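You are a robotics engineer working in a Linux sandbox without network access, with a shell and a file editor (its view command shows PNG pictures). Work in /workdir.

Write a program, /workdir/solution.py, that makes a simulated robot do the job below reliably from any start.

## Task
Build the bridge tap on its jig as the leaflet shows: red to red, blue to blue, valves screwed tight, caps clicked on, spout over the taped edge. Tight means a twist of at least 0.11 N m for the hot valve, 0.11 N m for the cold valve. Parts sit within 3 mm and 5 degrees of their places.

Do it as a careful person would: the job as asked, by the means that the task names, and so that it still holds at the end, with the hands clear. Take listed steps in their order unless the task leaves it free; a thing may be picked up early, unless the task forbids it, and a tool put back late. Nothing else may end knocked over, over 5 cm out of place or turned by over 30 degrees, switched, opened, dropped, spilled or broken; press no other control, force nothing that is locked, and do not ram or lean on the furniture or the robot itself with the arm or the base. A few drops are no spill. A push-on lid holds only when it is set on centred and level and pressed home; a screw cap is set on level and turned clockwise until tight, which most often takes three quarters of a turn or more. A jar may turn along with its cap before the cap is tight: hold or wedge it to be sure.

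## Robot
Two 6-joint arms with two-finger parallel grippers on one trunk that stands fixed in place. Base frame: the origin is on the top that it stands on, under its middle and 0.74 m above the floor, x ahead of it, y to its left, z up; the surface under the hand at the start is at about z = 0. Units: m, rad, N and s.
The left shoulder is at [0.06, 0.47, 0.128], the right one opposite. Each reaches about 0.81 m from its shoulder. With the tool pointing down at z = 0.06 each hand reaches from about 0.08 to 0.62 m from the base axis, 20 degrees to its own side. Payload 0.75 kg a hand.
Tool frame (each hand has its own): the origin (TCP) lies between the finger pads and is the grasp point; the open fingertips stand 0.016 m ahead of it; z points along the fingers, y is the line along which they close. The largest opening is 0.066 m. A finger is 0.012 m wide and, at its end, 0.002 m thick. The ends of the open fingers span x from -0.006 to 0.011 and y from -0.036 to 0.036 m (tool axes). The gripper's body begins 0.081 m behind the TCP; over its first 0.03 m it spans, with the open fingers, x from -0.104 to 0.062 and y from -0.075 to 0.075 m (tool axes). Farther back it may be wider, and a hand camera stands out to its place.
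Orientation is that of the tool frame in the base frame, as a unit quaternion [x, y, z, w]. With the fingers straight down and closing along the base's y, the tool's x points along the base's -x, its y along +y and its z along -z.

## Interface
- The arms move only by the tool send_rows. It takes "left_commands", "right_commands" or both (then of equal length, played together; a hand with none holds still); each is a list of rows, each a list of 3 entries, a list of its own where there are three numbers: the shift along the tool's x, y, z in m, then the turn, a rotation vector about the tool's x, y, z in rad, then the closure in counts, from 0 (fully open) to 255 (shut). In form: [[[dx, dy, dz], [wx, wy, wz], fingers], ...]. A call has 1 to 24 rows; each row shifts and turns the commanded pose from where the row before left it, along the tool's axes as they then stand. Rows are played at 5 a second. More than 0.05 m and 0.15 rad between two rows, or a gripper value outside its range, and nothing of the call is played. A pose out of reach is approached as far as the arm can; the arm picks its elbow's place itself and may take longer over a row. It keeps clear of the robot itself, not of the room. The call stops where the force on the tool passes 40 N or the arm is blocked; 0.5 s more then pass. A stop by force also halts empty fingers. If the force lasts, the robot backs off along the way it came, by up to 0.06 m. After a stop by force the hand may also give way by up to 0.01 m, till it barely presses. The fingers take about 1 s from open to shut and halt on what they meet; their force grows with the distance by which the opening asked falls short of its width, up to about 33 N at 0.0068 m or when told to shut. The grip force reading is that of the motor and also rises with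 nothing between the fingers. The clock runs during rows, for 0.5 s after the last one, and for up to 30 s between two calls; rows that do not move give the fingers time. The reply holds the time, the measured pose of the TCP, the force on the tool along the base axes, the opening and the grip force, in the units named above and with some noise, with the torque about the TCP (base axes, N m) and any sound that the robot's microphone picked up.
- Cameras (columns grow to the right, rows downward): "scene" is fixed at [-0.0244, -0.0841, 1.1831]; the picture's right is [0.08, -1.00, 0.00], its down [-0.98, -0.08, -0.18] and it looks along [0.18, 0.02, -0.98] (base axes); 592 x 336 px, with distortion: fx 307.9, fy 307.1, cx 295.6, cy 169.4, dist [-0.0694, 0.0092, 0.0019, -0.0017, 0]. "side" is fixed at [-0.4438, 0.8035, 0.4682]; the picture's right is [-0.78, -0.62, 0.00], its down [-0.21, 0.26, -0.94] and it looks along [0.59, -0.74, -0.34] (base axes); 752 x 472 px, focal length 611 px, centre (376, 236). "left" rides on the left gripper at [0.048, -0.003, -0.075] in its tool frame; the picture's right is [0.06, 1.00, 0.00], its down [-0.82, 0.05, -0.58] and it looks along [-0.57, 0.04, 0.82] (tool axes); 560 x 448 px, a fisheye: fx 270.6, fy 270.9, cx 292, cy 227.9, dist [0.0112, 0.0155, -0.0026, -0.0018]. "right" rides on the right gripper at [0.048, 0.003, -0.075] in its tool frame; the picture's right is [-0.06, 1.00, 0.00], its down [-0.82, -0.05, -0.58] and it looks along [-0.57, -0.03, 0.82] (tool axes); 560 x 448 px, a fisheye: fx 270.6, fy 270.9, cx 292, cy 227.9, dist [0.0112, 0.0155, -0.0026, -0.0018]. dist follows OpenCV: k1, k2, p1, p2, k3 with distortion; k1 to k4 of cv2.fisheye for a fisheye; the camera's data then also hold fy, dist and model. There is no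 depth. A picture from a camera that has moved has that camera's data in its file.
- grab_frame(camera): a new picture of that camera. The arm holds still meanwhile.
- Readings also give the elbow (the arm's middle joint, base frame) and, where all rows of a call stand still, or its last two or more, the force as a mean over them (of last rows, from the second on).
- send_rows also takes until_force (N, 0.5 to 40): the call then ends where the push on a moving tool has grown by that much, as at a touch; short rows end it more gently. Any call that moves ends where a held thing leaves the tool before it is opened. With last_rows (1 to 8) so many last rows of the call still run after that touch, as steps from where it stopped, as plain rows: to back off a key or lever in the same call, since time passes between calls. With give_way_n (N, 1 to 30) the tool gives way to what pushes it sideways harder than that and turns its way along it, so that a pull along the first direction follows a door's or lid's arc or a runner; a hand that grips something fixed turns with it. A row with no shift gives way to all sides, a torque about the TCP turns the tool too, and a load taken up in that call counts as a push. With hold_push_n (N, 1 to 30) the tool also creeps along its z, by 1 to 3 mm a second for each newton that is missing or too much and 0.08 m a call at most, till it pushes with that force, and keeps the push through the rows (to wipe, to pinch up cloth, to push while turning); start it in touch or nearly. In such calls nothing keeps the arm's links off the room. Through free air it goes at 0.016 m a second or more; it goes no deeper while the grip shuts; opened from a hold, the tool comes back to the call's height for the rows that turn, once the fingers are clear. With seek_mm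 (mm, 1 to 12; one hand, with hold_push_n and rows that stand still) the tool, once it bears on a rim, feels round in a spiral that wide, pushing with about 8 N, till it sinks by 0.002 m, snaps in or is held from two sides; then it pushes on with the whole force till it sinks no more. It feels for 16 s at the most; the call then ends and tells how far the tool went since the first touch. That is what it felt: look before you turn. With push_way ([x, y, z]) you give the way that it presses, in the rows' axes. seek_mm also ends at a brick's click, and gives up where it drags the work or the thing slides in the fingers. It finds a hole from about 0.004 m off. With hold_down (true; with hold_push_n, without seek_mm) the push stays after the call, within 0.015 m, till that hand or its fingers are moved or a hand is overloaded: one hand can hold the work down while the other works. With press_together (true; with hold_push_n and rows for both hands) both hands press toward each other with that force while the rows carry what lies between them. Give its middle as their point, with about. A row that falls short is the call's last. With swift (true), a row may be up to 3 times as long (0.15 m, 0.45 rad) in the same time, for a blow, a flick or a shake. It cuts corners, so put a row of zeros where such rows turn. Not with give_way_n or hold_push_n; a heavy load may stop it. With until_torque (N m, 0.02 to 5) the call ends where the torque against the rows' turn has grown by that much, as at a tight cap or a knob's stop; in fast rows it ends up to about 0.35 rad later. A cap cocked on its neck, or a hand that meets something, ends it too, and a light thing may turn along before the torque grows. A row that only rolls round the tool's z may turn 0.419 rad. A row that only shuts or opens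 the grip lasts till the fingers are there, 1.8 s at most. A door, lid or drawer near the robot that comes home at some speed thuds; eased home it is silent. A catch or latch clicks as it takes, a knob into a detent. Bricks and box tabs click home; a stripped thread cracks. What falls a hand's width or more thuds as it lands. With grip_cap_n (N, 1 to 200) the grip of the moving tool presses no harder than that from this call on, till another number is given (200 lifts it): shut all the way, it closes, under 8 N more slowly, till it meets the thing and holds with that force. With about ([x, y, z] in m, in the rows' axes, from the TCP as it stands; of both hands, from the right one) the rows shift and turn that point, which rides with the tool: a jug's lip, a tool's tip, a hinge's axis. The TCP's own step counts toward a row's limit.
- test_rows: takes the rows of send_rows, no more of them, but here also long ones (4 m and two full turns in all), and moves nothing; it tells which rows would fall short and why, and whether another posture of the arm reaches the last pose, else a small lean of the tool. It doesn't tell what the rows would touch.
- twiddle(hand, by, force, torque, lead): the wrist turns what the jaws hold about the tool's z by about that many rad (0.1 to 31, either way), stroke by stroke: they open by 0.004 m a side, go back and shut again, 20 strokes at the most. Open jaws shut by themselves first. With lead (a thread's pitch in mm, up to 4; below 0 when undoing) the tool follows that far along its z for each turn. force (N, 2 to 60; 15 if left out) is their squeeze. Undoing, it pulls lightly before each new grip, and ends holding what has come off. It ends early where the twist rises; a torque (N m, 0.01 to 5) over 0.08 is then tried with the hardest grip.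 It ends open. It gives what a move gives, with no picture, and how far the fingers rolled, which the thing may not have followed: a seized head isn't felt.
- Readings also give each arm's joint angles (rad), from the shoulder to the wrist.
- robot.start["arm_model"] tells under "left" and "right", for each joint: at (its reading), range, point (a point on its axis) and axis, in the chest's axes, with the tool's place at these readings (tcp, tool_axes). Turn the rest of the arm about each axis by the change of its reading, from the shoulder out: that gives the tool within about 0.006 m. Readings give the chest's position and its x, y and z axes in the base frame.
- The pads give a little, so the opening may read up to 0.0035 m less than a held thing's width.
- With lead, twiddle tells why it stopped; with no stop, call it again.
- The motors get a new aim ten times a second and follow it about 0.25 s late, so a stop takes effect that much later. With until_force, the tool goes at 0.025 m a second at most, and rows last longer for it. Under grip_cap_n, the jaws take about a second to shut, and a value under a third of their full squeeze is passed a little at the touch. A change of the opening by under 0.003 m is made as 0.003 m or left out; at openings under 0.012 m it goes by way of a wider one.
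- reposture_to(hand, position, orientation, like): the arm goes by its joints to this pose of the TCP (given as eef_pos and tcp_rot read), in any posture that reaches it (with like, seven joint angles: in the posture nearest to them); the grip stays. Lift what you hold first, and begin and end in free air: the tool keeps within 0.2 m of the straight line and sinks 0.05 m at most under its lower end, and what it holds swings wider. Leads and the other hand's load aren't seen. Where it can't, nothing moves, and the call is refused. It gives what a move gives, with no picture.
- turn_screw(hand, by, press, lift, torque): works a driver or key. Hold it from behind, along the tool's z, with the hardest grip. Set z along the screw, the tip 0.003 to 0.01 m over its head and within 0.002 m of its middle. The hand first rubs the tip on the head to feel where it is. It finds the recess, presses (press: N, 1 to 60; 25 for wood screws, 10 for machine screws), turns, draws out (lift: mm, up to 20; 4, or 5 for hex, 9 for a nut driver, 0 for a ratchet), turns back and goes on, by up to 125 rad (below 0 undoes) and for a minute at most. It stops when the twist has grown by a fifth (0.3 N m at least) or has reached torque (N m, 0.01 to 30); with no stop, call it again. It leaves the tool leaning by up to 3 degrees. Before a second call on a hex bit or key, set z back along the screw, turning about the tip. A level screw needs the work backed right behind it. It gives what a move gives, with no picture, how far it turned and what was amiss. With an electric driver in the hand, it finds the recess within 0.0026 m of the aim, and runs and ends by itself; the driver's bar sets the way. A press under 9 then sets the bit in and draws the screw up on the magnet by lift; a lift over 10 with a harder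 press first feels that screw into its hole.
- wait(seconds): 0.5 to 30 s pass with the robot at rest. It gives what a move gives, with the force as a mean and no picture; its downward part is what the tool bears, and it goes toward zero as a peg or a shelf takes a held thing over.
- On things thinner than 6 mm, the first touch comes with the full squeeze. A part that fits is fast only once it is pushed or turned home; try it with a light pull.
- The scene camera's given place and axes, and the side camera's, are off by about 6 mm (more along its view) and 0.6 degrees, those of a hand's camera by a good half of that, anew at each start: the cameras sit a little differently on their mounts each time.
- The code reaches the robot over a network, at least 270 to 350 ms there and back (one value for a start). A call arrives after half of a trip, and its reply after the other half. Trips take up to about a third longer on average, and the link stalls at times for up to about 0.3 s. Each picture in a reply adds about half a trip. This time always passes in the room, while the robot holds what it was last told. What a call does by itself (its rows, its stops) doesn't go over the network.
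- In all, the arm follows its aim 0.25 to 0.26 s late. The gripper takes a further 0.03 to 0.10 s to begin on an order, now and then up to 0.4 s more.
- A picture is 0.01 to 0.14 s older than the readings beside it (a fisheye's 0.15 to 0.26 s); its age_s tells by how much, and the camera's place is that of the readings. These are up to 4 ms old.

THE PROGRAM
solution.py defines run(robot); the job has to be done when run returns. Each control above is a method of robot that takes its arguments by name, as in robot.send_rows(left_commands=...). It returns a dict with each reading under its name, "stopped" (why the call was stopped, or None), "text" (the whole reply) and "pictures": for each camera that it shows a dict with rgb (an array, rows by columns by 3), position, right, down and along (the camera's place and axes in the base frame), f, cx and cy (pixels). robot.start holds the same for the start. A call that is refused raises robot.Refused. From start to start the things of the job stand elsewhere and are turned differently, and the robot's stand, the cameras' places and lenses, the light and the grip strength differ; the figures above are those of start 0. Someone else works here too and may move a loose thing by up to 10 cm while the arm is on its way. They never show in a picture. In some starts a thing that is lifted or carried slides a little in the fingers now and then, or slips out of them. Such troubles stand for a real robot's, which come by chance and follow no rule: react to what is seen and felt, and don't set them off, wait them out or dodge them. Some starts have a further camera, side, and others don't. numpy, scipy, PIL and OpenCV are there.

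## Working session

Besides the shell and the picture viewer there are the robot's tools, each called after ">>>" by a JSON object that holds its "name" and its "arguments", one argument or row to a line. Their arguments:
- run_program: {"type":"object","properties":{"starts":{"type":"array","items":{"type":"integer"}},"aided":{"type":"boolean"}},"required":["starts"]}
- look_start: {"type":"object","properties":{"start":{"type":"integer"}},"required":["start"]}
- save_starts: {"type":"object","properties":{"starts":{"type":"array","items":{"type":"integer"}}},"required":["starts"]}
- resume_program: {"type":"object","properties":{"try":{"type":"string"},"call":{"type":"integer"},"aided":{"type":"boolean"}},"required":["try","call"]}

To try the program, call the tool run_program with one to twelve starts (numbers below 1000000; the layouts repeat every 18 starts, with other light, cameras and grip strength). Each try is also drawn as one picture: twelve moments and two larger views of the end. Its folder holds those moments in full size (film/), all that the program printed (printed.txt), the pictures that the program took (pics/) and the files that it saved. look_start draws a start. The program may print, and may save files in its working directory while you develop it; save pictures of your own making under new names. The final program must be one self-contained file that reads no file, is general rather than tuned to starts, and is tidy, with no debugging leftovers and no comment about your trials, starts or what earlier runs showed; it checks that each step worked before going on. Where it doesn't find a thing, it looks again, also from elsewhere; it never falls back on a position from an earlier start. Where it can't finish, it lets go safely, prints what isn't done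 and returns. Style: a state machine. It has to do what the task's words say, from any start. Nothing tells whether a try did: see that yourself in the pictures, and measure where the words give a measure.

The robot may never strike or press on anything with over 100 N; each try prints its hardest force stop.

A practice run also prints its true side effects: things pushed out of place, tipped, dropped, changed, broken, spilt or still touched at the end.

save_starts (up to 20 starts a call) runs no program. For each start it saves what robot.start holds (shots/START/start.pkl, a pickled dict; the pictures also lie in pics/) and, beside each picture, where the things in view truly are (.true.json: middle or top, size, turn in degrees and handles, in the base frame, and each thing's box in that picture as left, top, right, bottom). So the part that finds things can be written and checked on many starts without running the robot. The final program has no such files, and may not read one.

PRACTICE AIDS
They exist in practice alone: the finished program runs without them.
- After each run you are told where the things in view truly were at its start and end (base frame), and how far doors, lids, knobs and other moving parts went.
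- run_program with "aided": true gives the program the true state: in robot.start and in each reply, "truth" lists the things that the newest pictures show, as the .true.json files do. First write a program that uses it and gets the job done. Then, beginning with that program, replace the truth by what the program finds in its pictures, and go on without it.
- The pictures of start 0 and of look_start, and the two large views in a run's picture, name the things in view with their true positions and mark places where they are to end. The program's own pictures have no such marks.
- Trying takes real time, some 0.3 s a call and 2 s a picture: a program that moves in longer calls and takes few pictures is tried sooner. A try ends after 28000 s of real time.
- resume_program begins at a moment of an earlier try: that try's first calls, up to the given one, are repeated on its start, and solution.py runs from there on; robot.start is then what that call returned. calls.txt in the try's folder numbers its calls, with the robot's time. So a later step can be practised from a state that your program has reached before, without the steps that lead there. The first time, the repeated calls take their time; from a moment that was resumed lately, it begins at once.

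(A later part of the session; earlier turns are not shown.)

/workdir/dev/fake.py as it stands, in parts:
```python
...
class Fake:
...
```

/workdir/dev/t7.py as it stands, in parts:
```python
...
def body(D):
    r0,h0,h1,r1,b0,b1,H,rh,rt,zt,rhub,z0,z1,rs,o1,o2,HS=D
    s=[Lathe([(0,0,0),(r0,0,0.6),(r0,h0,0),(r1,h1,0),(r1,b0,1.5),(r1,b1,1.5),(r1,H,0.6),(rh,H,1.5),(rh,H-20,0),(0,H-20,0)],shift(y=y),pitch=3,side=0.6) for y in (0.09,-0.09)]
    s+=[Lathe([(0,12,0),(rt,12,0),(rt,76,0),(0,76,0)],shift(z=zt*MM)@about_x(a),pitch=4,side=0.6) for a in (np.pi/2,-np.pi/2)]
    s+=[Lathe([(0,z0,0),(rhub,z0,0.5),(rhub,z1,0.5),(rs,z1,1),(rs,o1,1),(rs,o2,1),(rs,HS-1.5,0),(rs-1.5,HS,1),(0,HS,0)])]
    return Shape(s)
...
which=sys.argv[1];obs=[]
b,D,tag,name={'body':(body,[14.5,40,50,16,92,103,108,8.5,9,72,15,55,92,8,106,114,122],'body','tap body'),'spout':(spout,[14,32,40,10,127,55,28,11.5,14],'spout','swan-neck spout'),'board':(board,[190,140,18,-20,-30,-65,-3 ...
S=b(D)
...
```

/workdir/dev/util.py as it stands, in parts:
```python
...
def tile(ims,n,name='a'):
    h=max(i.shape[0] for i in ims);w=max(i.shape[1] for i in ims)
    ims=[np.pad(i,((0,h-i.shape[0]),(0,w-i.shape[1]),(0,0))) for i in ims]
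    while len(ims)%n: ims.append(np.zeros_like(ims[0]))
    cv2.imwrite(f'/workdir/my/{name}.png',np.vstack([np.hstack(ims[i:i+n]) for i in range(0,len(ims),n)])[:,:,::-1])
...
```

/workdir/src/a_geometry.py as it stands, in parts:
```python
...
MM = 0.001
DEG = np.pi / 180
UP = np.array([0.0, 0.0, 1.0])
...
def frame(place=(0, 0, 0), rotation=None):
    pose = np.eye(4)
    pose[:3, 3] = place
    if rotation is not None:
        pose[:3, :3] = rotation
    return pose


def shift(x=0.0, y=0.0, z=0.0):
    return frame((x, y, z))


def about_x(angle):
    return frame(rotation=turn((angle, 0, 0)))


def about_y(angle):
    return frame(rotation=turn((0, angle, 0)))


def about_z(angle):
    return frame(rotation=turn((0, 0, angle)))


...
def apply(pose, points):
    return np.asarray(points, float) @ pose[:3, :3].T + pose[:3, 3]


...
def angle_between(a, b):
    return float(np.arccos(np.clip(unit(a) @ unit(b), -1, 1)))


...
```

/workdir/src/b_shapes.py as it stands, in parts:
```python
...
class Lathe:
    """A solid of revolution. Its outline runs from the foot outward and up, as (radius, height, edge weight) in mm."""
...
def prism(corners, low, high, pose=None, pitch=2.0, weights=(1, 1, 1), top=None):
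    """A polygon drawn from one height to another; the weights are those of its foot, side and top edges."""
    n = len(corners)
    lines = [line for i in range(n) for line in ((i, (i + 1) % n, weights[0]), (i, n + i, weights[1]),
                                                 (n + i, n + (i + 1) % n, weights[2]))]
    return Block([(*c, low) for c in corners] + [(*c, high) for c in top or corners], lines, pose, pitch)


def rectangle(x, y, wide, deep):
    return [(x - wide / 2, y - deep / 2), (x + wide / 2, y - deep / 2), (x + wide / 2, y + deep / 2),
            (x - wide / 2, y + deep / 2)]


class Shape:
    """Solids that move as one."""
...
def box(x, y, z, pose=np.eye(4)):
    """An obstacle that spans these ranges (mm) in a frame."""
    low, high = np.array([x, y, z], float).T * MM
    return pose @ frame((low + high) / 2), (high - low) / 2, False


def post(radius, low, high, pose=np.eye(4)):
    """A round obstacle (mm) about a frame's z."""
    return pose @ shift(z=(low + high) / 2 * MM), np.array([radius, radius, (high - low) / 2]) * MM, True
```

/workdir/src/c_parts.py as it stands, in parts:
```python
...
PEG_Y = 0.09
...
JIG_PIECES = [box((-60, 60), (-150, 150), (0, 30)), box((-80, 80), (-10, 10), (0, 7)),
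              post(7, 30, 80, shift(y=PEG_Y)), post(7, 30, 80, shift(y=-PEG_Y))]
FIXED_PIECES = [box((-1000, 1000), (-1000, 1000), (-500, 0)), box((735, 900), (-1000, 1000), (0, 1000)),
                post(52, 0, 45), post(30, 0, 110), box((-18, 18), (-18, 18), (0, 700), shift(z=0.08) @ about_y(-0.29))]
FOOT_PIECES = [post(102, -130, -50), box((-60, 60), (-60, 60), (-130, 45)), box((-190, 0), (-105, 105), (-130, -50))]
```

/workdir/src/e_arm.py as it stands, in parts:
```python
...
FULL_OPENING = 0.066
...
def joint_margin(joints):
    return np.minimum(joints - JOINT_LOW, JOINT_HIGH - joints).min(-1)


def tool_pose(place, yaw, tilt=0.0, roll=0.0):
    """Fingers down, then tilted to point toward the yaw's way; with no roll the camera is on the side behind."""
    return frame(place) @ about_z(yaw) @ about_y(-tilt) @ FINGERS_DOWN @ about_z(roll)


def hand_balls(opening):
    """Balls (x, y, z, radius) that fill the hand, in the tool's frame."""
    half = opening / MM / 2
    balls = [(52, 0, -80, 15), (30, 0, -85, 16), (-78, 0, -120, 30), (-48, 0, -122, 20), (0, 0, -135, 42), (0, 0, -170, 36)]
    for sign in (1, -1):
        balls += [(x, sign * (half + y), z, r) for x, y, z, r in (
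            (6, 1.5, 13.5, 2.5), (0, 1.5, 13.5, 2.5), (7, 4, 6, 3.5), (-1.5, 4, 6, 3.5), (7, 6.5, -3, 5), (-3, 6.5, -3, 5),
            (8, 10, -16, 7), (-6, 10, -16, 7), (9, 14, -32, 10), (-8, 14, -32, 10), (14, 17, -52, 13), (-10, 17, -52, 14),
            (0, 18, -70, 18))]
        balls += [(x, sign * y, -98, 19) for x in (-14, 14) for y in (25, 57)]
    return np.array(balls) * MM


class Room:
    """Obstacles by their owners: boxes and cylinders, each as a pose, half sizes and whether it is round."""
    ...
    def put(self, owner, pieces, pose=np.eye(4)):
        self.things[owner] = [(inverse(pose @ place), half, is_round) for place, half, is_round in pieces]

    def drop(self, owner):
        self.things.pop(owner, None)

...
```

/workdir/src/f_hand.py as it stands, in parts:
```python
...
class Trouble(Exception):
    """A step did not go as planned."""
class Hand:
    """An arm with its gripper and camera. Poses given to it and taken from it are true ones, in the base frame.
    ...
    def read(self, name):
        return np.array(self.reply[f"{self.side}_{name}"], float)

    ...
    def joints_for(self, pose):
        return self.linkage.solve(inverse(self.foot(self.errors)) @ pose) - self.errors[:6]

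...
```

View /workdir/my/a.png

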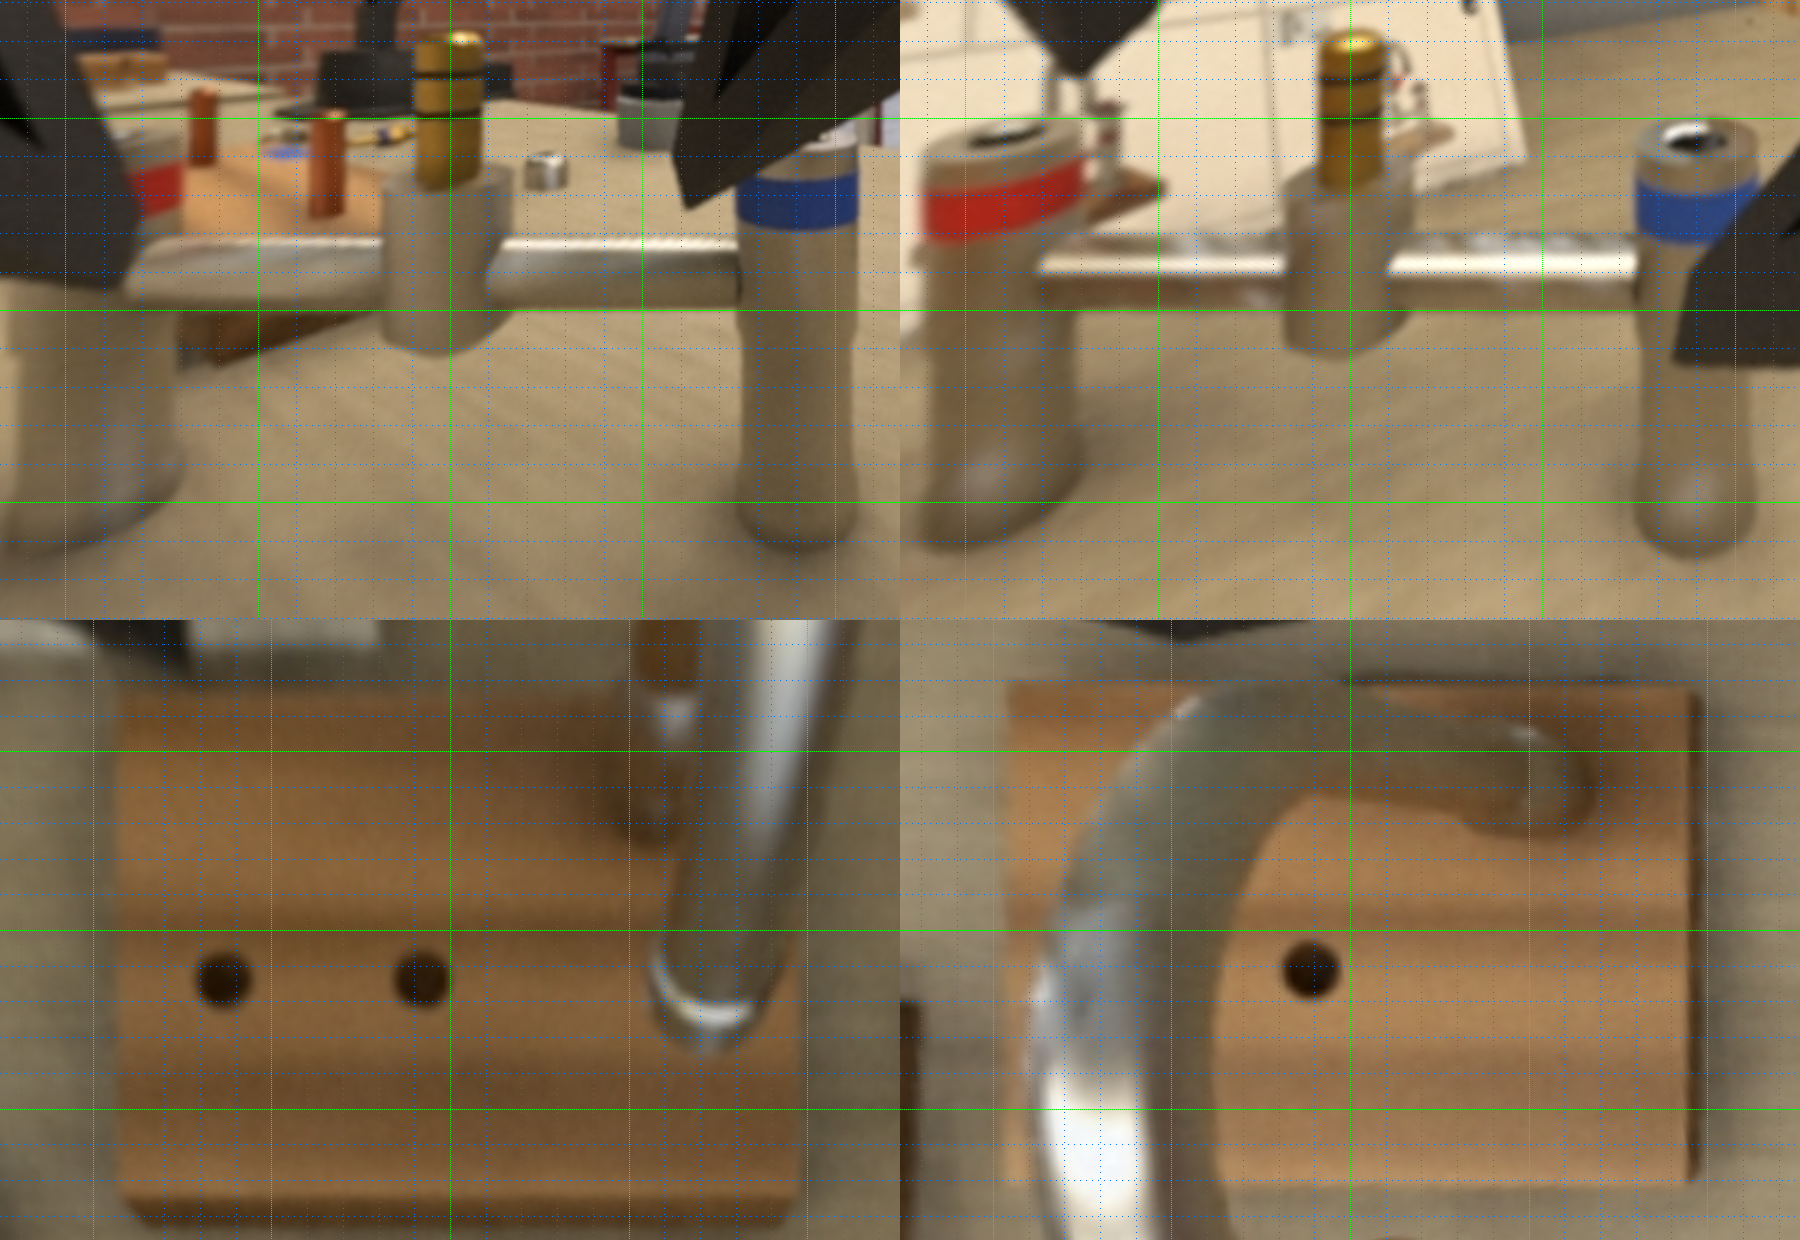

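```bash
cd /workdir/dev; sed -i 's/\[14.5,40,50,16,92,103,108,8.5,9,72,15,55,92,8,106,114,122\]/[14.5,38,46,16,76,88,94,8.5,9,60,16,44,84,8,103,113,122]/; s/\[190,140,18,-20,-30,-65,-30,7\]/[190,140,20,-10,-12,-65,-12,8]/; s/(0,0,0),(r0,0,0.6),(r0,h0,0)/(0,0,0),(16,0,0.6),(16,4,0),(r0,12,0),(r0,h0,0)/' t7.py; export OMP_NUM_THREADS=1 OPENBLAS_NUM_THREADS=1; python3 t7.py body > /tmp/1 & python3 t7.py board | tail -8;wait; tail -8 /tmp/1; python3 -c "
import cv2,numpy as np
from util import *
tile([cv2.imread(f'/workdir/my/{n}.png')[:,:,::-1] for n in ('body','spout')],1)"
```

```text
[189.73, 139.47, 22.19, -9.92, -9.77, -64.89, -9.77, 7.68] score 0.803
 sd [0.11, 0.09, 0.05, 0.05, 0.04, 0.06, 0.06, 0.02]
0 [ 2.225 -1.462 -0.4    0.012  0.    -0.799] [0.596 0.936 0.192 0.079 0.061 0.084] [0.93 0.9  0.73 0.93 0.63 0.91 0.61 0.95 0.86 0.95 0.44 0.39 0.31 0.6 ]
3 [-0.007 -1.739 -0.052  0.03   0.102 -0.216] [0.779 0.64  0.308 0.041 0.093 0.08 ] [0.95 0.91 0.92 0.85 0.92 0.66 0.95 0.63 0.87 0.93 0.66 0.68 0.64 0.52]
6 [ 2.129 -5.117 -0.234  0.067  0.076  0.045] [0.429 0.453 0.241 0.03  0.061 0.128] [0.93 0.86 0.81 0.86 0.58 0.9  0.58 0.73 0.89 0.84 0.76 0.76 0.45 0.71]
12 [-0.258  4.318  0.21   0.036 -0.052  0.001] [0.539 0.554 0.152 0.029 0.048 0.102] [0.91 0.92 0.92 0.84 0.87 0.69 0.9  0.89 0.9  0.96 0.91 0.86 0.86 0.88]
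13 [ 0.402  2.801 -0.048  0.024 -0.017 -0.136] [0.612 0.486 0.287 0.04  0.044 0.082] [0.92 0.88 0.84 0.91 0.59 0.93 0.9  0.87 0.9  0.88 0.51 0.86 0.87 0.82]
17 [ 2.501  4.724  0.241  0.022  0.108 -0.029] [0.461 0.494 0.169 0.024 0.064 0.097] [0.96 0.86 0.91 0.91 0.88 0.9  0.76 0.94 0.65 0.93 0.59 0.89 0.91 0.49]
[14.45, 42.02, 47.99, 16.0, 75.81, 88.11, 95.14, 8.67, 8.95, 60.07, 15.44, 47.93, 84.98, 7.77, 103.14, 113.11, 122.12] score 0.716
 sd [0.04, 0.89, 0.83, 0.01, 0.07, 0.07, 0.06, 0.02, 0.02, 0.08, 0.02, 0.13, 0.07, 0.01, 0.09, 0.08, 0.08]
0 [ 2.783 -2.584  0.229 -0.016  0.001 -0.868] [0.152 0.154 0.249 0.088 0.033 0.025] [0.76 0.72 0.76 0.73 0.63 0.73 0.63 0.71 0.69 0.77 0.69]
3 [ 0.221  3.672 -0.447 -0.061  0.023  0.492] [0.232 0.106 0.177 0.045 0.045 0.073] [0.79 0.74 0.72 0.66 0.68 0.7  0.65 0.68]
6 [ 3.052 -3.876  0.036  0.134  0.026 -0.088] [0.267 0.189 0.186 0.051 0.03  0.071] [0.81 0.73 0.79 0.76 0.65 0.69 0.65 0.75 0.7  0.68 0.73]
12 [ 2.652  2.458  0.201 -0.082 -0.029 -0.306] [0.17  0.263 0.169 0.051 0.051 0.057] [0.74 0.77 0.74 0.72 0.74 0.71 0.81 0.79 0.72 0.73 0.75]
13 [-0.752  0.031 -0.153  0.003 -0.011  0.337] [0.167 0.211 0.169 0.06  0.027 0.07 ] [0.7  0.68 0.72 0.7  0.72 0.6  0.71 0.63 0.64 0.7  0.69]
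17 [-5.37  -5.273  0.365 -0.059 -0.039 -0.424] [0.184 0.42  0.183 0.089 0.053 0.054] [0.78 0.71 0.78 0.75 0.77 0.74 0.63 0.72 0.74 0.73 0.69]
```

View /workdir/my/a.png

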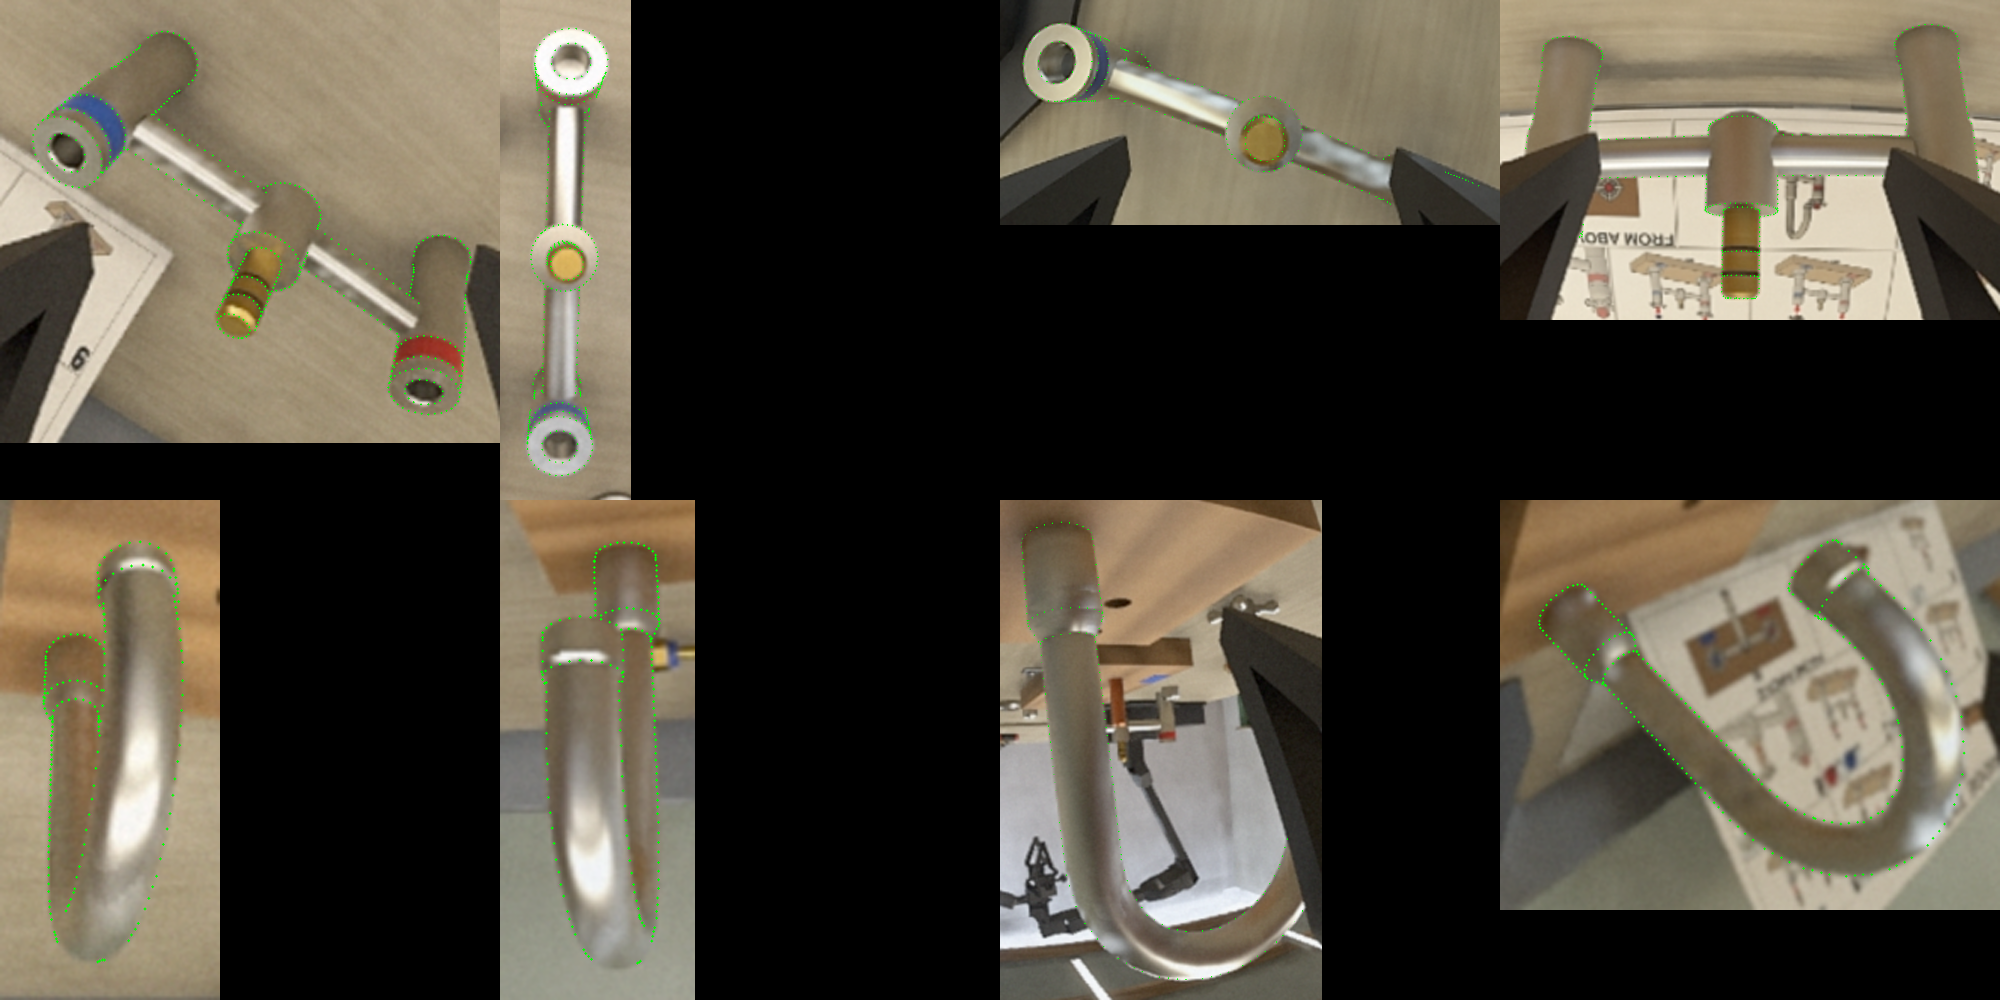

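```bash
cd /workdir/src; cat >> c_parts.py <<'E'

PARTS_BOARD = Shape([prism(rectangle(0, 0, 190, 140), 1, 22, pitch=6, weights=(0.4, 0.2, 0.6))]
                    + [Lathe([(7.71, 22, 0), (7.7, 22.05, 3), (0, 22.05, 0)], shift(x, -0.01)) for x in (-0.01, -0.065)])
PARTS_BOARD_PIECES = [box((-95, 95), (-70, 70), (0, 22)), post(7, 0, 50, shift(0.055, 0.04))]
SPOUT_ON_BOARD = shift(0.055, 0.04, 0.0225) @ about_z(-90 * DEG) @ about_y(3 * DEG)
LEAFLET_LEAN = about_y(36.3 * DEG)
LEAFLET = Shape([prism(rectangle(1, 0, 2, 420), 0, 329, LEAFLET_LEAN, pitch=10)])
LEAFLET_PIECES = [box((-4, 60), (-215, 215), (0, 335), LEAFLET_LEAN)]


class Kind:
    """A kind of part. Its frame has its origin under the middle of its foot and z along the way that it goes on.

    The fingers pinch it across its axis at the grip height, where it is that wide (mm), from one of the azimuths and
    tilted off the axis by one of the tilts; tilts gives a price for each. Symmetry is the turn that leaves it the same."""

    def __init__(self, name, solids, pieces, grip, width, tilts, symmetry=0.0, azimuths=range(0, 360, 15)):
        self.name, self.shape, self.pieces = name, Shape(solids), pieces
        self.grip, self.width, self.tilts = grip * MM, width * MM, tilts
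        self.symmetry, self.azimuths = symmetry * DEG, np.array(azimuths) * DEG
        self.balls = np.vstack([rim_balls(piece) for piece in pieces])
        self.height = self.balls[:, 2].max()
        self.radius = np.hypot(self.balls[:, 0], self.balls[:, 1]).max()


def rim_balls(piece):
    """Points along the rims of a round obstacle, as balls of no size."""
    pose, (radius, _, half), _ = piece
    angles = np.arange(0, 360, 45 if radius > 0.012 else 90) * DEG
    points = [(radius * np.cos(a), radius * np.sin(a), z) for z in np.linspace(-half, half, 2 + int(half / 0.02)) for a in angles]
    return np.column_stack([apply(pose, points), np.zeros(len(points))])


def tube(radius, low, high, pose, **options):
    return Lathe([(0, low, 0), (radius, low, 0), (radius, high, 0), (0, high, 0)], pose, **options)


FLAT_TILTS = {0: 0.0, 10: 0.1, 20: 0.5, 30: 1.5, 40: 4.0}
ARMS = [shift(z=0.008) @ about_z(k * 90 * DEG) @ about_y(90 * DEG) for k in range(4)]
PILLARS = [shift(y=PEG_Y), shift(y=-PEG_Y)]
BRIDGE = [shift(z=0.06) @ about_x(sign * 90 * DEG) for sign in (1, -1)]
BEND = [shift(0.0555, 0, 0.127) @ about_y((k + 0.5) * 18 * DEG) @ shift(-0.0553) for k in range(10)]
OUTLET = shift(0.111, 0, 0.127)
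HEXAGON = [(11 * np.cos(a), 11 * np.sin(a)) for a in (np.arange(6) + 0.5) * 60 * DEG]

FLANGE = Kind("base flange", [
    Lathe([(7.7, 0, 0), (25, 0, 0.6), (25, 8.7, 0.3), (23.3, 9.8, 0), (19.3, 11.4, 0), (16.45, 11.5, 0.3), (16.45, 16, 1),
           (7.7, 16, 2), (7.7, 0.01, 0)])],
    [post(25, 0, 10), post(16.5, 10, 16)], 6, 50, FLAT_TILTS)
BODY = Kind("tap body", [
    *[Lathe([(0, 0, 0), (16, 0, 0.6), (16, 4, 0), (14.45, 12, 0), (14.45, 42, 0), (16, 48, 0), (16, 76, 1.5), (16, 88, 1.5),
             (16, 95, 0.6), (8.65, 95, 1.5), (8.65, 75, 0), (0, 75, 0)], pose, pitch=3, side=0.6) for pose in PILLARS],
    *[tube(9, 12, 76, pose, pitch=4, side=0.6) for pose in BRIDGE],
    Lathe([(0, 48, 0), (15.45, 48, 0.5), (15.45, 85, 0.5), (7.8, 85, 1), (7.8, 103, 1), (7.8, 113, 1), (7.8, 120.5, 0),
           (6.3, 122, 1), (0, 122, 0)])],
    [*[post(16, 0, 95, pose) for pose in PILLARS], post(9, -74, 74, BRIDGE[0]), post(15.5, 48, 85), post(8, 85, 122)],
    75, 31, {0: 0.0, 10: 0.1, 20: 0.3, 30: 0.7, 40: 2.0, 50: 3.5}, 360)
VALVE = Kind("valve", [
    Lathe([(0, 0, 0), (6, 0, 0.5), (7, 1.1, 0.3), (7, 16, 0), (0, 16, 0)]), prism(HEXAGON, 16, 28, weights=(1, 0.6, 1)),
    Lathe([(0, 28, 0), (8.6, 28, 1), (8.6, 33.6, 1), (3.9, 33.6, 0.5), (3.9, 61.4, 0), (3.3, 62, 1), (0, 62, 0)])],
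    [post(7.5, 0, 16), post(9.5, 16, 34), post(4, 34, 62)], 23, 21, {45: 0.0, 55: 0.5, 65: 2.0})
SHROUD = Kind("valve shroud", [
    Lathe([(4.35, 0, 0), (16, 0, 0.8), (16, 15.1, 0), (14.3, 19.8, 0), (10.8, 22.8, 0), (4.35, 23, 3), (4.35, 0.01, 0)])],
    [post(16, 0, 23)], 9, 32, FLAT_TILTS)
HANDLE = Kind("cross handle", [
    Lathe([(4.2, 0, 0), (10.4, 0, 0.5), (10.4, 14.3, 0), (9.45, 16, 1), (4.2, 16, 2.5), (4.2, 0.01, 0)], side=0.5),
    *[Lathe([(0, 8, 0), (3.45, 8, 0), (3.45, 18.6, 0), (5.5, 22.6, 0), (5.5, 26.1, 0), (2.8, 29, 0.3), (0, 29, 0)], pose, 1.5)
      for pose in ARMS]],
    [post(10.5, 0, 16), *[post(4.5, 16, 29, pose) for pose in ARMS]], 8.5, 21, FLAT_TILTS, 90, range(45, 360, 90))
CAP = Kind("index cap", [Lathe([(0, 0, 0), (9.35, 0, 1), (9.35, 10.4, 0.5), (6.3, 13.2, 0), (0, 14, 0)], pitch=1.5)],
           [post(9.5, 0, 14)], 7, 19, FLAT_TILTS)
RING = Kind("bearing ring", [Lathe([(8.85, 0, 0), (15.55, 0, 0.4), (15.55, 9, 1), (8.85, 9, 1), (8.85, 0.01, 0)], side=0.4)],
            [post(15.5, 0, 9)], 6, 31, FLAT_TILTS)
SPOUT = Kind("spout", [
    Lathe([(0, 0, 0), (14.55, 0, 0.7), (14.55, 36, 0.4), (10.5, 43.5, 0.3), (10.5, 127, 0), (0, 127, 0)], pitch=3),
    *[tube(10.5, -8.8, 8.8, pose, pitch=4) for pose in BEND],
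    Lathe([(0, -28.5, 0), (11.8, -28.5, 0.7), (11.8, -14.6, 0.5), (10.5, -14.6, 0), (10.5, 0, 0), (0, 0, 0)], OUTLET, 3)],
    [post(14.5, 0, 40), post(10.5, 40, 127), *[post(11, -10, 10, pose) for pose in BEND], post(12, -29, 0, OUTLET)],
    52, 21, {45: 1.0, 55: 0.3, 65: 0.0, 75: 0.0}, 360, range(0, 360, 10))


class Step:
    """One line of the leaflet: a part, its seat in the jig's frame and how far above that it meets what takes it (mm)."""

    def __init__(self, kind, end, height, entry, push, marked=False, yaw=0):
        self.kind, self.colour = kind, end if marked else None
        self.name = f"{kind.name} ({end})" if end else kind.name
        self.seat = shift(0, {"red": PEG_Y, "blue": -PEG_Y, None: 0}[end], height * MM) @ about_z(yaw * DEG)
        self.entry, self.push = entry * MM, push
        self.part, self.done, self.tries = None, False, 0


def leaflet_steps():
    ends = ("red", "blue")
    return [*[Step(FLANGE, end, 30, 50, 8) for end in ends], Step(BODY, None, 46, 34, 10),
            *[Step(VALVE, end, 125, 16, 6, marked=True) for end in ends], *[Step(SHROUD, end, 141, 46, 8) for end in ends],
            *[Step(HANDLE, end, 164, 23, 8) for end in ends], *[Step(CAP, end, 180, 7, 12, marked=True) for end in ends],
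            Step(RING, None, 131, 37, 8), Step(SPOUT, None, 140, 28, 25, yaw=180)]


class Part:
    def __init__(self, kind, pose, colour=None):
        self.kind, self.pose, self.colour = kind, pose, colour
E
cat > i_grasp.py <<'E'


# ---------------------------------------------------------------- choosing a hand, a grasp and a way

PINCH = np.array([0.0032, 0.0, 0.012])
PLAY_ROOM = 0.015
STAND_OFF = 0.045
RELAY_PRICE = 3.0


def grips_of(kind):
    """Tool poses in a part's frame, by tilt, by the side that the camera is on, and by azimuth."""
    low = kind.grip < 0.012
    return np.array([[[tool_pose(UP * (kind.grip + low * 0.004 * np.sin(tilt * DEG)), azimuth, tilt * DEG, roll) @ frame(-PINCH)
                       for azimuth in kind.azimuths] for roll in (0, np.pi)] for tilt in kind.tilts])


def open_width(kind):
    return min(kind.width + PLAY_ROOM, FULL_OPENING)


def grasp_prices(hand, part, pose, rise, hosts=()):
    """A price for each grip on a part at a pose, from which it is to be lifted by the rise; infinite where it won't do."""
    kind, room = part.kind, hand.room
    grips = GRIPS[kind]
    tools = pose @ grips.reshape(-1, 4, 4)
    joints = hand.joints_for(np.array([tools, shift(z=rise) @ tools, tools @ shift(z=-STAND_OFF)]))
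    margin = joint_margin(joints).min(0)
    good = np.nonzero((margin > 0.01) & (tools[:, 2, 2] < -0.2) & (np.ptp(joints, axis=0).max(1) < 0.8))[0]
    kept = room.things.get(part)
    room.put(part, kind.pieces, pose)
    good = good[hand.gaps(joints[0, good], open_width(kind)) > 0]
    good = good[hand.gaps(joints[2, good], open_width(kind)) > 0]
    gaps = np.minimum(hand.gaps(joints[0, good], open_width(kind), without=(part, "table", *hosts)),
                      hand.gaps(joints[1, good], open_width(kind), without=(part, "table", *hosts)))
    room.drop(part)
    if kept:
        room.things[part] = kept
    prices = np.full(len(tools), np.inf)
    prices[good] = (2.5 * np.exp(-margin[good] / 0.12) + 3 * np.exp(-gaps / 0.006) + 0.1 * np.abs(joints[0, good, 5])
                    + 0.2 * np.abs(joints[0, good, 3]) + 12 * np.square(tools[good, 2, 1]) + np.where(gaps > 0, 0, np.inf))
    return prices.reshape(grips.shape[:3])


class Move:
    """One hand takes a part with one grip and sets it at a goal; the part's symmetry makes that the other grip there."""

    def __init__(self, hand, kind, taking, setting, goal):
        if kind.symmetry == 2 * np.pi:
            taking = setting = np.maximum(taking, setting)
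        totals = taking.min(2) + setting.min(2) + np.array(list(kind.tilts.values()))[:, None] + [0, 0.3]
        index = np.unravel_index(totals.argmin(), totals.shape)
        self.hand, self.goal, self.price = hand, goal, totals[index]
        self.grip, self.goal_grip = GRIPS[kind][index][taking[index].argmin()], GRIPS[kind][index][setting[index].argmin()]
        self.final = True


def resting_poses(kind):
    """Ways to set a part down on the table."""
    if kind is VALVE:
        return [about_z(yaw * DEG) @ shift(-kind.grip, 0, 0.0095) @ about_y(90 * DEG) for yaw in range(0, 360, 45)]
    return [about_z(yaw * DEG) for yaw in {BODY: range(0, 360, 45), HANDLE: (0, 45), SPOUT: ()}.get(kind, (0,))]


def free_spots(room, part):
    """Poses on the table with room all round, those between the arms first."""
    grid = [(x, y) for x in np.arange(0.1, 0.52, 0.035) for y in np.arange(-0.35, 0.36, 0.035)]
    poses = np.array([shift(x, y) @ rest for x, y in grid for rest in resting_poses(part.kind)]).reshape(-1, 4, 4)
    balls = part.kind.balls
    points = balls[:, :3] @ poses[:, :3, :3].transpose(0, 2, 1) + poses[:, None, :3, 3]
    gaps = room.gaps(np.dstack([points, np.zeros(points.shape[:2])]), (part, "table"))
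    far = np.hypot(poses[:, 0, 3] - 0.06, np.abs(poses[:, 1, 3]) + 0.47)
    return [poses[i] for i in np.argsort(far - 2 * gaps) if gaps[i] > 0.022]


def plan_move(hands, part, seat, entry, hosts):
    """The next move for a part: onto its seat, or else to a spot from which a hand can bring it there."""
    kind = part.kind
    taking = {hand: grasp_prices(hand, part, part.pose, 0.04) for hand in hands}
    seating = {hand: grasp_prices(hand, part, seat, entry + 0.03, hosts) for hand in hands}
    best = min((Move(hand, kind, taking[hand], seating[hand], seat) for hand in hands), key=lambda move: move.price)
    least = min(Move(hand, kind, np.zeros_like(seating[hand]), seating[hand], seat).price for hand in hands)
    least += RELAY_PRICE + min(prices.min() for prices in taking.values())
    for count, spot in enumerate(free_spots(hands[0].room, part)[:400] if best.price > least + 1 else ()):
        there = {hand: grasp_prices(hand, part, spot, 0.04) for hand in hands}
        first = min((Move(hand, kind, taking[hand], there[hand], spot) for hand in hands), key=lambda move: move.price)
        first.price += RELAY_PRICE + min(Move(hand, kind, there[hand], seating[hand], seat).price for hand in hands)
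        first.final = False
        best = first if first.price < best.price else best
        if best.price < least + 1.5 + 0.03 * count:
            break
    if not np.isfinite(best.price):
        raise Trouble(f"no hand can bring the {kind.name} to its place")
    return best


GRIPS = {kind: grips_of(kind) for kind in (FLANGE, BODY, VALVE, SHROUD, HANDLE, CAP, RING, SPOUT)}
E
python3 - <<'E'
s=open('c_parts.py').read()
s=s.replace('FIXED_PIECES = [box((-1000, 1000), (-1000, 1000), (-500, 0)), box((735','TABLE_PIECES = [box((-1000, 1000), (-1000, 1000), (-500, 0))]\nFIXED_PIECES = [box((735')
open('c_parts.py','w').write(s)
s=open('e_arm.py').read()
s=s.replace('    return np.array(balls) * MM','    balls = np.array(balls)\n    balls[:, 3] += 0.04 * (13.5 - balls[:, 2]).clip(0, 110)\n    return balls * MM')
open('e_arm.py','w').write(s)
E
cd ../dev; cat > truthy.py <<'E'
KINDS = {'tap body': BODY, 'base flange': FLANGE, 'valve shroud': SHROUD, 'cross handle': HANDLE, 'bearing ring': RING, 'swan-neck spout': SPOUT, 'hot valve': VALVE, 'cold valve': VALVE, 'red index cap': CAP, 'blue index cap': CAP}
def true_parts(T):
    out = []
    for t in T:
        k = KINDS.get(t['name']); F = shift(*t['centre'][:2]) @ about_z(t['yaw'] * DEG)
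        if k is None: continue
        colour = 'red' if t['name'][:3] in ('hot', 'red') else 'blue' if t['name'][:4] in ('cold', 'blue') else None
        if k is BODY: F = F @ about_z(np.pi / 2)
        if k is VALVE: F = F @ shift(-0.031, 0, 0.0095) @ about_y(np.pi / 2)
        if k is SPOUT: F = F @ shift(0, 0.058, 0.0205) @ about_z(-np.pi / 2) @ about_y(3 * DEG)
        out.append(Part(k, F, colour))
    return out
def true_room(room, T):
    for t in T:
        F = shift(*t['centre'][:2]) @ about_z(t['yaw'] * DEG)
        if t['name'] == 'leaflet': room.put('leaflet', LEAFLET_PIECES, F @ about_z(np.pi / 2) @ shift(-0.097))
        if t['name'] == 'parts board': room.put('parts board', PARTS_BOARD_PIECES, F)
E
cat > t9.py <<'E'
from lib import *
exec(open('truthy.py').read())
import sys
from fake import Fake
JIGS={0:(291,48),3:(288,100),6:(285,48),12:(343,2),13:(342,0),17:(344,-4),11:(342,1)}
for s in map(int,sys.argv[1:]):
    r=Fake(s);room=Room();room.put('fixed',FIXED_PIECES);room.put('table',TABLE_PIECES);H=[Hand(r,k,room) for k in('left','right')]
    for h in H: room.put(h.side,FOOT_PIECES,frame(h.linkage.shoulder))
    J=shift(JIGS[s][0]*MM,JIGS[s][1]*MM);room.put('jig',JIG_PIECES,J);true_room(room,r.start['truth']);P=true_parts(r.start['truth'])
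    for p in P: room.put(p,p.kind.pieces,p.pose)
    seated=[];out=[];t0=time.time()
    for st in leaflet_steps():
        p=max([p for p in P if p.kind is st.kind and p.colour==st.colour and p not in seated],key=lambda p:p.pose[1,3]);o=st.name[:5]+':'
        for i in range(3):
            try: m=plan_move(H,p,J@st.seat,st.entry,['jig']+[q for q in seated if abs(q.pose[1,3]-(J@st.seat)[1,3])<0.01])
            except Trouble as e: o+='FAIL';p.pose=J@st.seat;break
            T=m.goal@m.goal_grip;o+=' %s%d%s(%.1f)'%(m.hand.side[0],round(angle_between(m.grip[:3,2],-UP)/DEG),'f' if m.grip[2,0]>0.01 else '',m.price)
            p.pose=m.goal
            room.put(p,p.kind.pieces,p.pose)
            if m.final: break
        room.put(p,p.kind.pieces,p.pose);seated.append(p);out.append(o)
    print(s,'%.0fs'%(time.time()-t0),' | '.join(out))
E
python3 t9.py 0 3 6 & python3 t9.py 12 13 17 11; wait
```

```text
0 5s base : l0(0.6) | base : l10(0.3) | tap b: l0(0.1) | valve:FAIL | valve: l55(4.3) | valve: l10(1.0) | valve: r20(1.3) | cross: l0(0.2) | cross: r10(1.1) | index: r0(3.2) l0(0.1) | index: l20(0.7) | beari: l20f(3.0) | spout: r55(1.6)
3 4s base : l0(0.1) | base : l10(0.2) | tap b: l0(0.7) | valve: r65(6.7) | valve:FAIL | valve: l0(1.1) | valve: l10(1.2) | cross: l20(1.1) | cross: r10(0.5) | index: l0(0.3) | index: r10(1.2) | beari: l0(0.1) | spout: r55(1.8)
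6 5s base : l0(0.1) | base : l10(0.2) | tap b: l0(0.4) | valve: l65f(5.1) | valve:FAIL | valve: l0(1.0) | valve: r10(0.9) | cross: l20(1.0) | cross: r0(0.3) | index: r10f(4.2) l0(0.1) | index: r10(0.3) | beari: l0(0.4) | spout: r55(1.6)
12 4s base : l0(0.1) | base : r20(0.9) | tap b: l10(0.3) | valve: r65(5.9) | valve: r55(3.3) | valve: l10(0.8) | valve: r0(0.8) | cross: l20(1.2) | cross: r20f(1.6) | index: r30(2.7) | index: r0(0.5) | beari: l10(0.5) | spout: r45(2.0)
13 4s base : l20f(1.8) | base : r10(0.3) | tap b: l10(0.7) | valve: r55(3.4) | valve: r55(3.0) | valve: l0(1.0) | valve: r10(0.8) | cross: r30f(3.5) | cross: r0(0.5) | index: l30(2.4) | index: r0(0.9) | beari: l10(0.8) | spout: r55f(1.9)
17 4s base : l0(0.2) | base : l20(1.2) | tap b: l10(0.4) | valve:FAIL | valve: r55f(3.8) | valve: l0(0.8) | valve: r10(1.1) | cross: l30(2.1) | cross: r20f(1.9) | index: r30(2.4) | index: r10(0.5) | beari: l10(1.3) | spout: r55(1.6)
11 4s base : l10f(0.8) | base : l20(0.9) | tap b: l10(0.4) | valve:FAIL | valve:FAIL | valve: l0(0.8) | valve: r10(0.8) | cross: r30f(3.0) | cross: r0(0.6) | index: r30(2.6) | index: r10(0.2) | beari: l10(0.5) | spout: r55f(1.9)
```

```bash
cd /workdir/dev; sed -i 's/{45: 0.0, 55: 0.5, 65: 2.0})/{45: 0.0, 55: 0.3, 65: 1.0, 90: 0.0, 105: 0.3, 120: 0.6, 135: 1.0})/' ../src/c_parts.py; python3 - <<'E'
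s=open('t9.py').read()
s=s.replace("            p.pose=m.goal\n","            if st.kind is VALVE: print('   ',m.hand.side,m.hand.joints_for(p.pose@m.grip).round(1),m.hand.joints_for(T).round(1),p.pose[:2,3],round(np.degrees(np.arctan2(p.pose[1,2],p.pose[0,2]))),'%.1f %.1f'%(grasp_prices(m.hand,p,p.pose,0.04).min(),m.price))\n            p.pose=m.goal\n").replace("' | '.join(out)","' | '.join(out[3:5])")
open('t9.py','w').write(s)
E
python3 t9.py 0 3 6 >/tmp/1 & python3 t9.py 12 17 11; wait; cat /tmp/1
```

```text
    right [ 0.8  0.9  0.9 -0.4  1.6 -0.9] [ 1.4  0.7  1.2 -1.2  1.   1.7] [ 0.464 -0.159] 103 0.3 4.9
    right [0.5 0.4 1.9 0.6 1.2 0.8] [ 0.6  0.4  1.6  1.   1.3 -1.9] [ 0.282 -0.188] -36 0.2 3.1
12 4s valve: r65(4.9) | valve: r55(3.1)
    right [ 1.7  0.2  2.  -0.   0.9  1.2] [ 1.4  0.6  1.5 -0.   1.1  0.6] [-0.018 -0.132] 28 0.2 7.1
    left [1.2 0.4 1.8 0.8 0.8 1.4] [ 0.6  0.4  1.6  1.   1.3 -1.9] [ 0.119 -0.016] 45 0.2 3.3
    right [ 1.   0.5  1.8  0.8  1.  -1.9] [ 1.3  0.4  1.6 -1.   1.3 -1.2] [ 0.181 -0.019] -42 0.1 3.6
17 5s valve: r90(7.1) l55(3.3) | valve: r55f(3.6)
    right [ 0.5 -0.1  2.5 -0.2  1.   2.7] [ 1.4  0.7  1.3  0.2  1.  -1. ] [ 0.26 -0.38] -120 0.6 7.1
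    left [ 1.8  0.2  2.3 -1.4  0.7 -0.9] [ 1.2  0.1  1.9 -0.9  0.8  1.4] [0.116 0.054] 135 0.2 2.8
    right [ 1.3  0.7  1.3 -0.2  1.3  2.1] [ 1.4  0.7  1.3  0.2  1.  -1. ] [ 0.216 -0.001] -44 0.6 7.0
    left [ 1.8  0.2  2.3 -1.4  0.7 -0.9] [ 1.1  0.5  1.3 -0.1  0.6  0.1] [0.116 0.054] 135 0.2 2.7
11 5s valve: r105(7.1) l45(2.8) | valve: r105(7.0) l45(2.7)
    right [ 0.7  0.5  1.5 -0.   1.1  0.2] [1.5 0.3 1.8 0.  1.  2.3] [ 0.381 -0.172] 30 0.0 6.5
    right [1.2 0.3 2.1 0.9 0.7 1.2] [ 1.4  0.7  1.1 -0.9  0.9  1.3] [ 0.084 -0.054] -45 0.3 3.2
    left [ 1.4  0.8  1.2 -0.2  1.8 -0.3] [ 1.4  0.5  1.4 -1.   1.1  1.6] [0.185 0.096] -98 0.6 4.1
0 6s valve: r90(6.5) r55(3.2) | valve: l55(4.1)
    right [ 1.5  0.9  0.9 -0.2  1.8 -0.4] [ 1.4  0.7  1.1 -1.2  0.6  1.4] [ 0.13  -0.013] 110 1.6 5.7
    right [ 0.4  0.8  1.1  0.3  1.2 -1.4] [ 1.3  0.6  1.4  0.3  1.  -1.2] [ 0.568 -0.251] 95 0.3 7.0
    left [ 1.6  0.3  2.2 -1.5  0.5 -1. ] [ 1.4  0.3  1.6 -0.8  1.   1.5] [0.186 0.019] 135 0.2 3.1
3 5s valve: r65(5.7) | valve: r105(7.0) l45(3.1)
    left [ 1.   0.8  1.1 -0.4  1.   1. ] [ 1.5  0.3  1.9 -1.1  1.5 -1. ] [ 0.447 -0.017] 169 0.4 4.1
    right [ 0.4 -0.2  2.6  0.3  0.6  2.2] [1.4 0.7 1.3 0.2 1.  2.1] [ 0.256 -0.355] 64 1.5 8.2
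    left [ 1.8  0.2  2.3 -1.4  0.7 -0.9] [ 1.4  0.4  1.5 -0.8  0.8  1.2] [0.116 0.054] 135 0.2 2.7
6 6s valve: l65f(4.1) | valve: r105f(8.2) l45(2.7)
```

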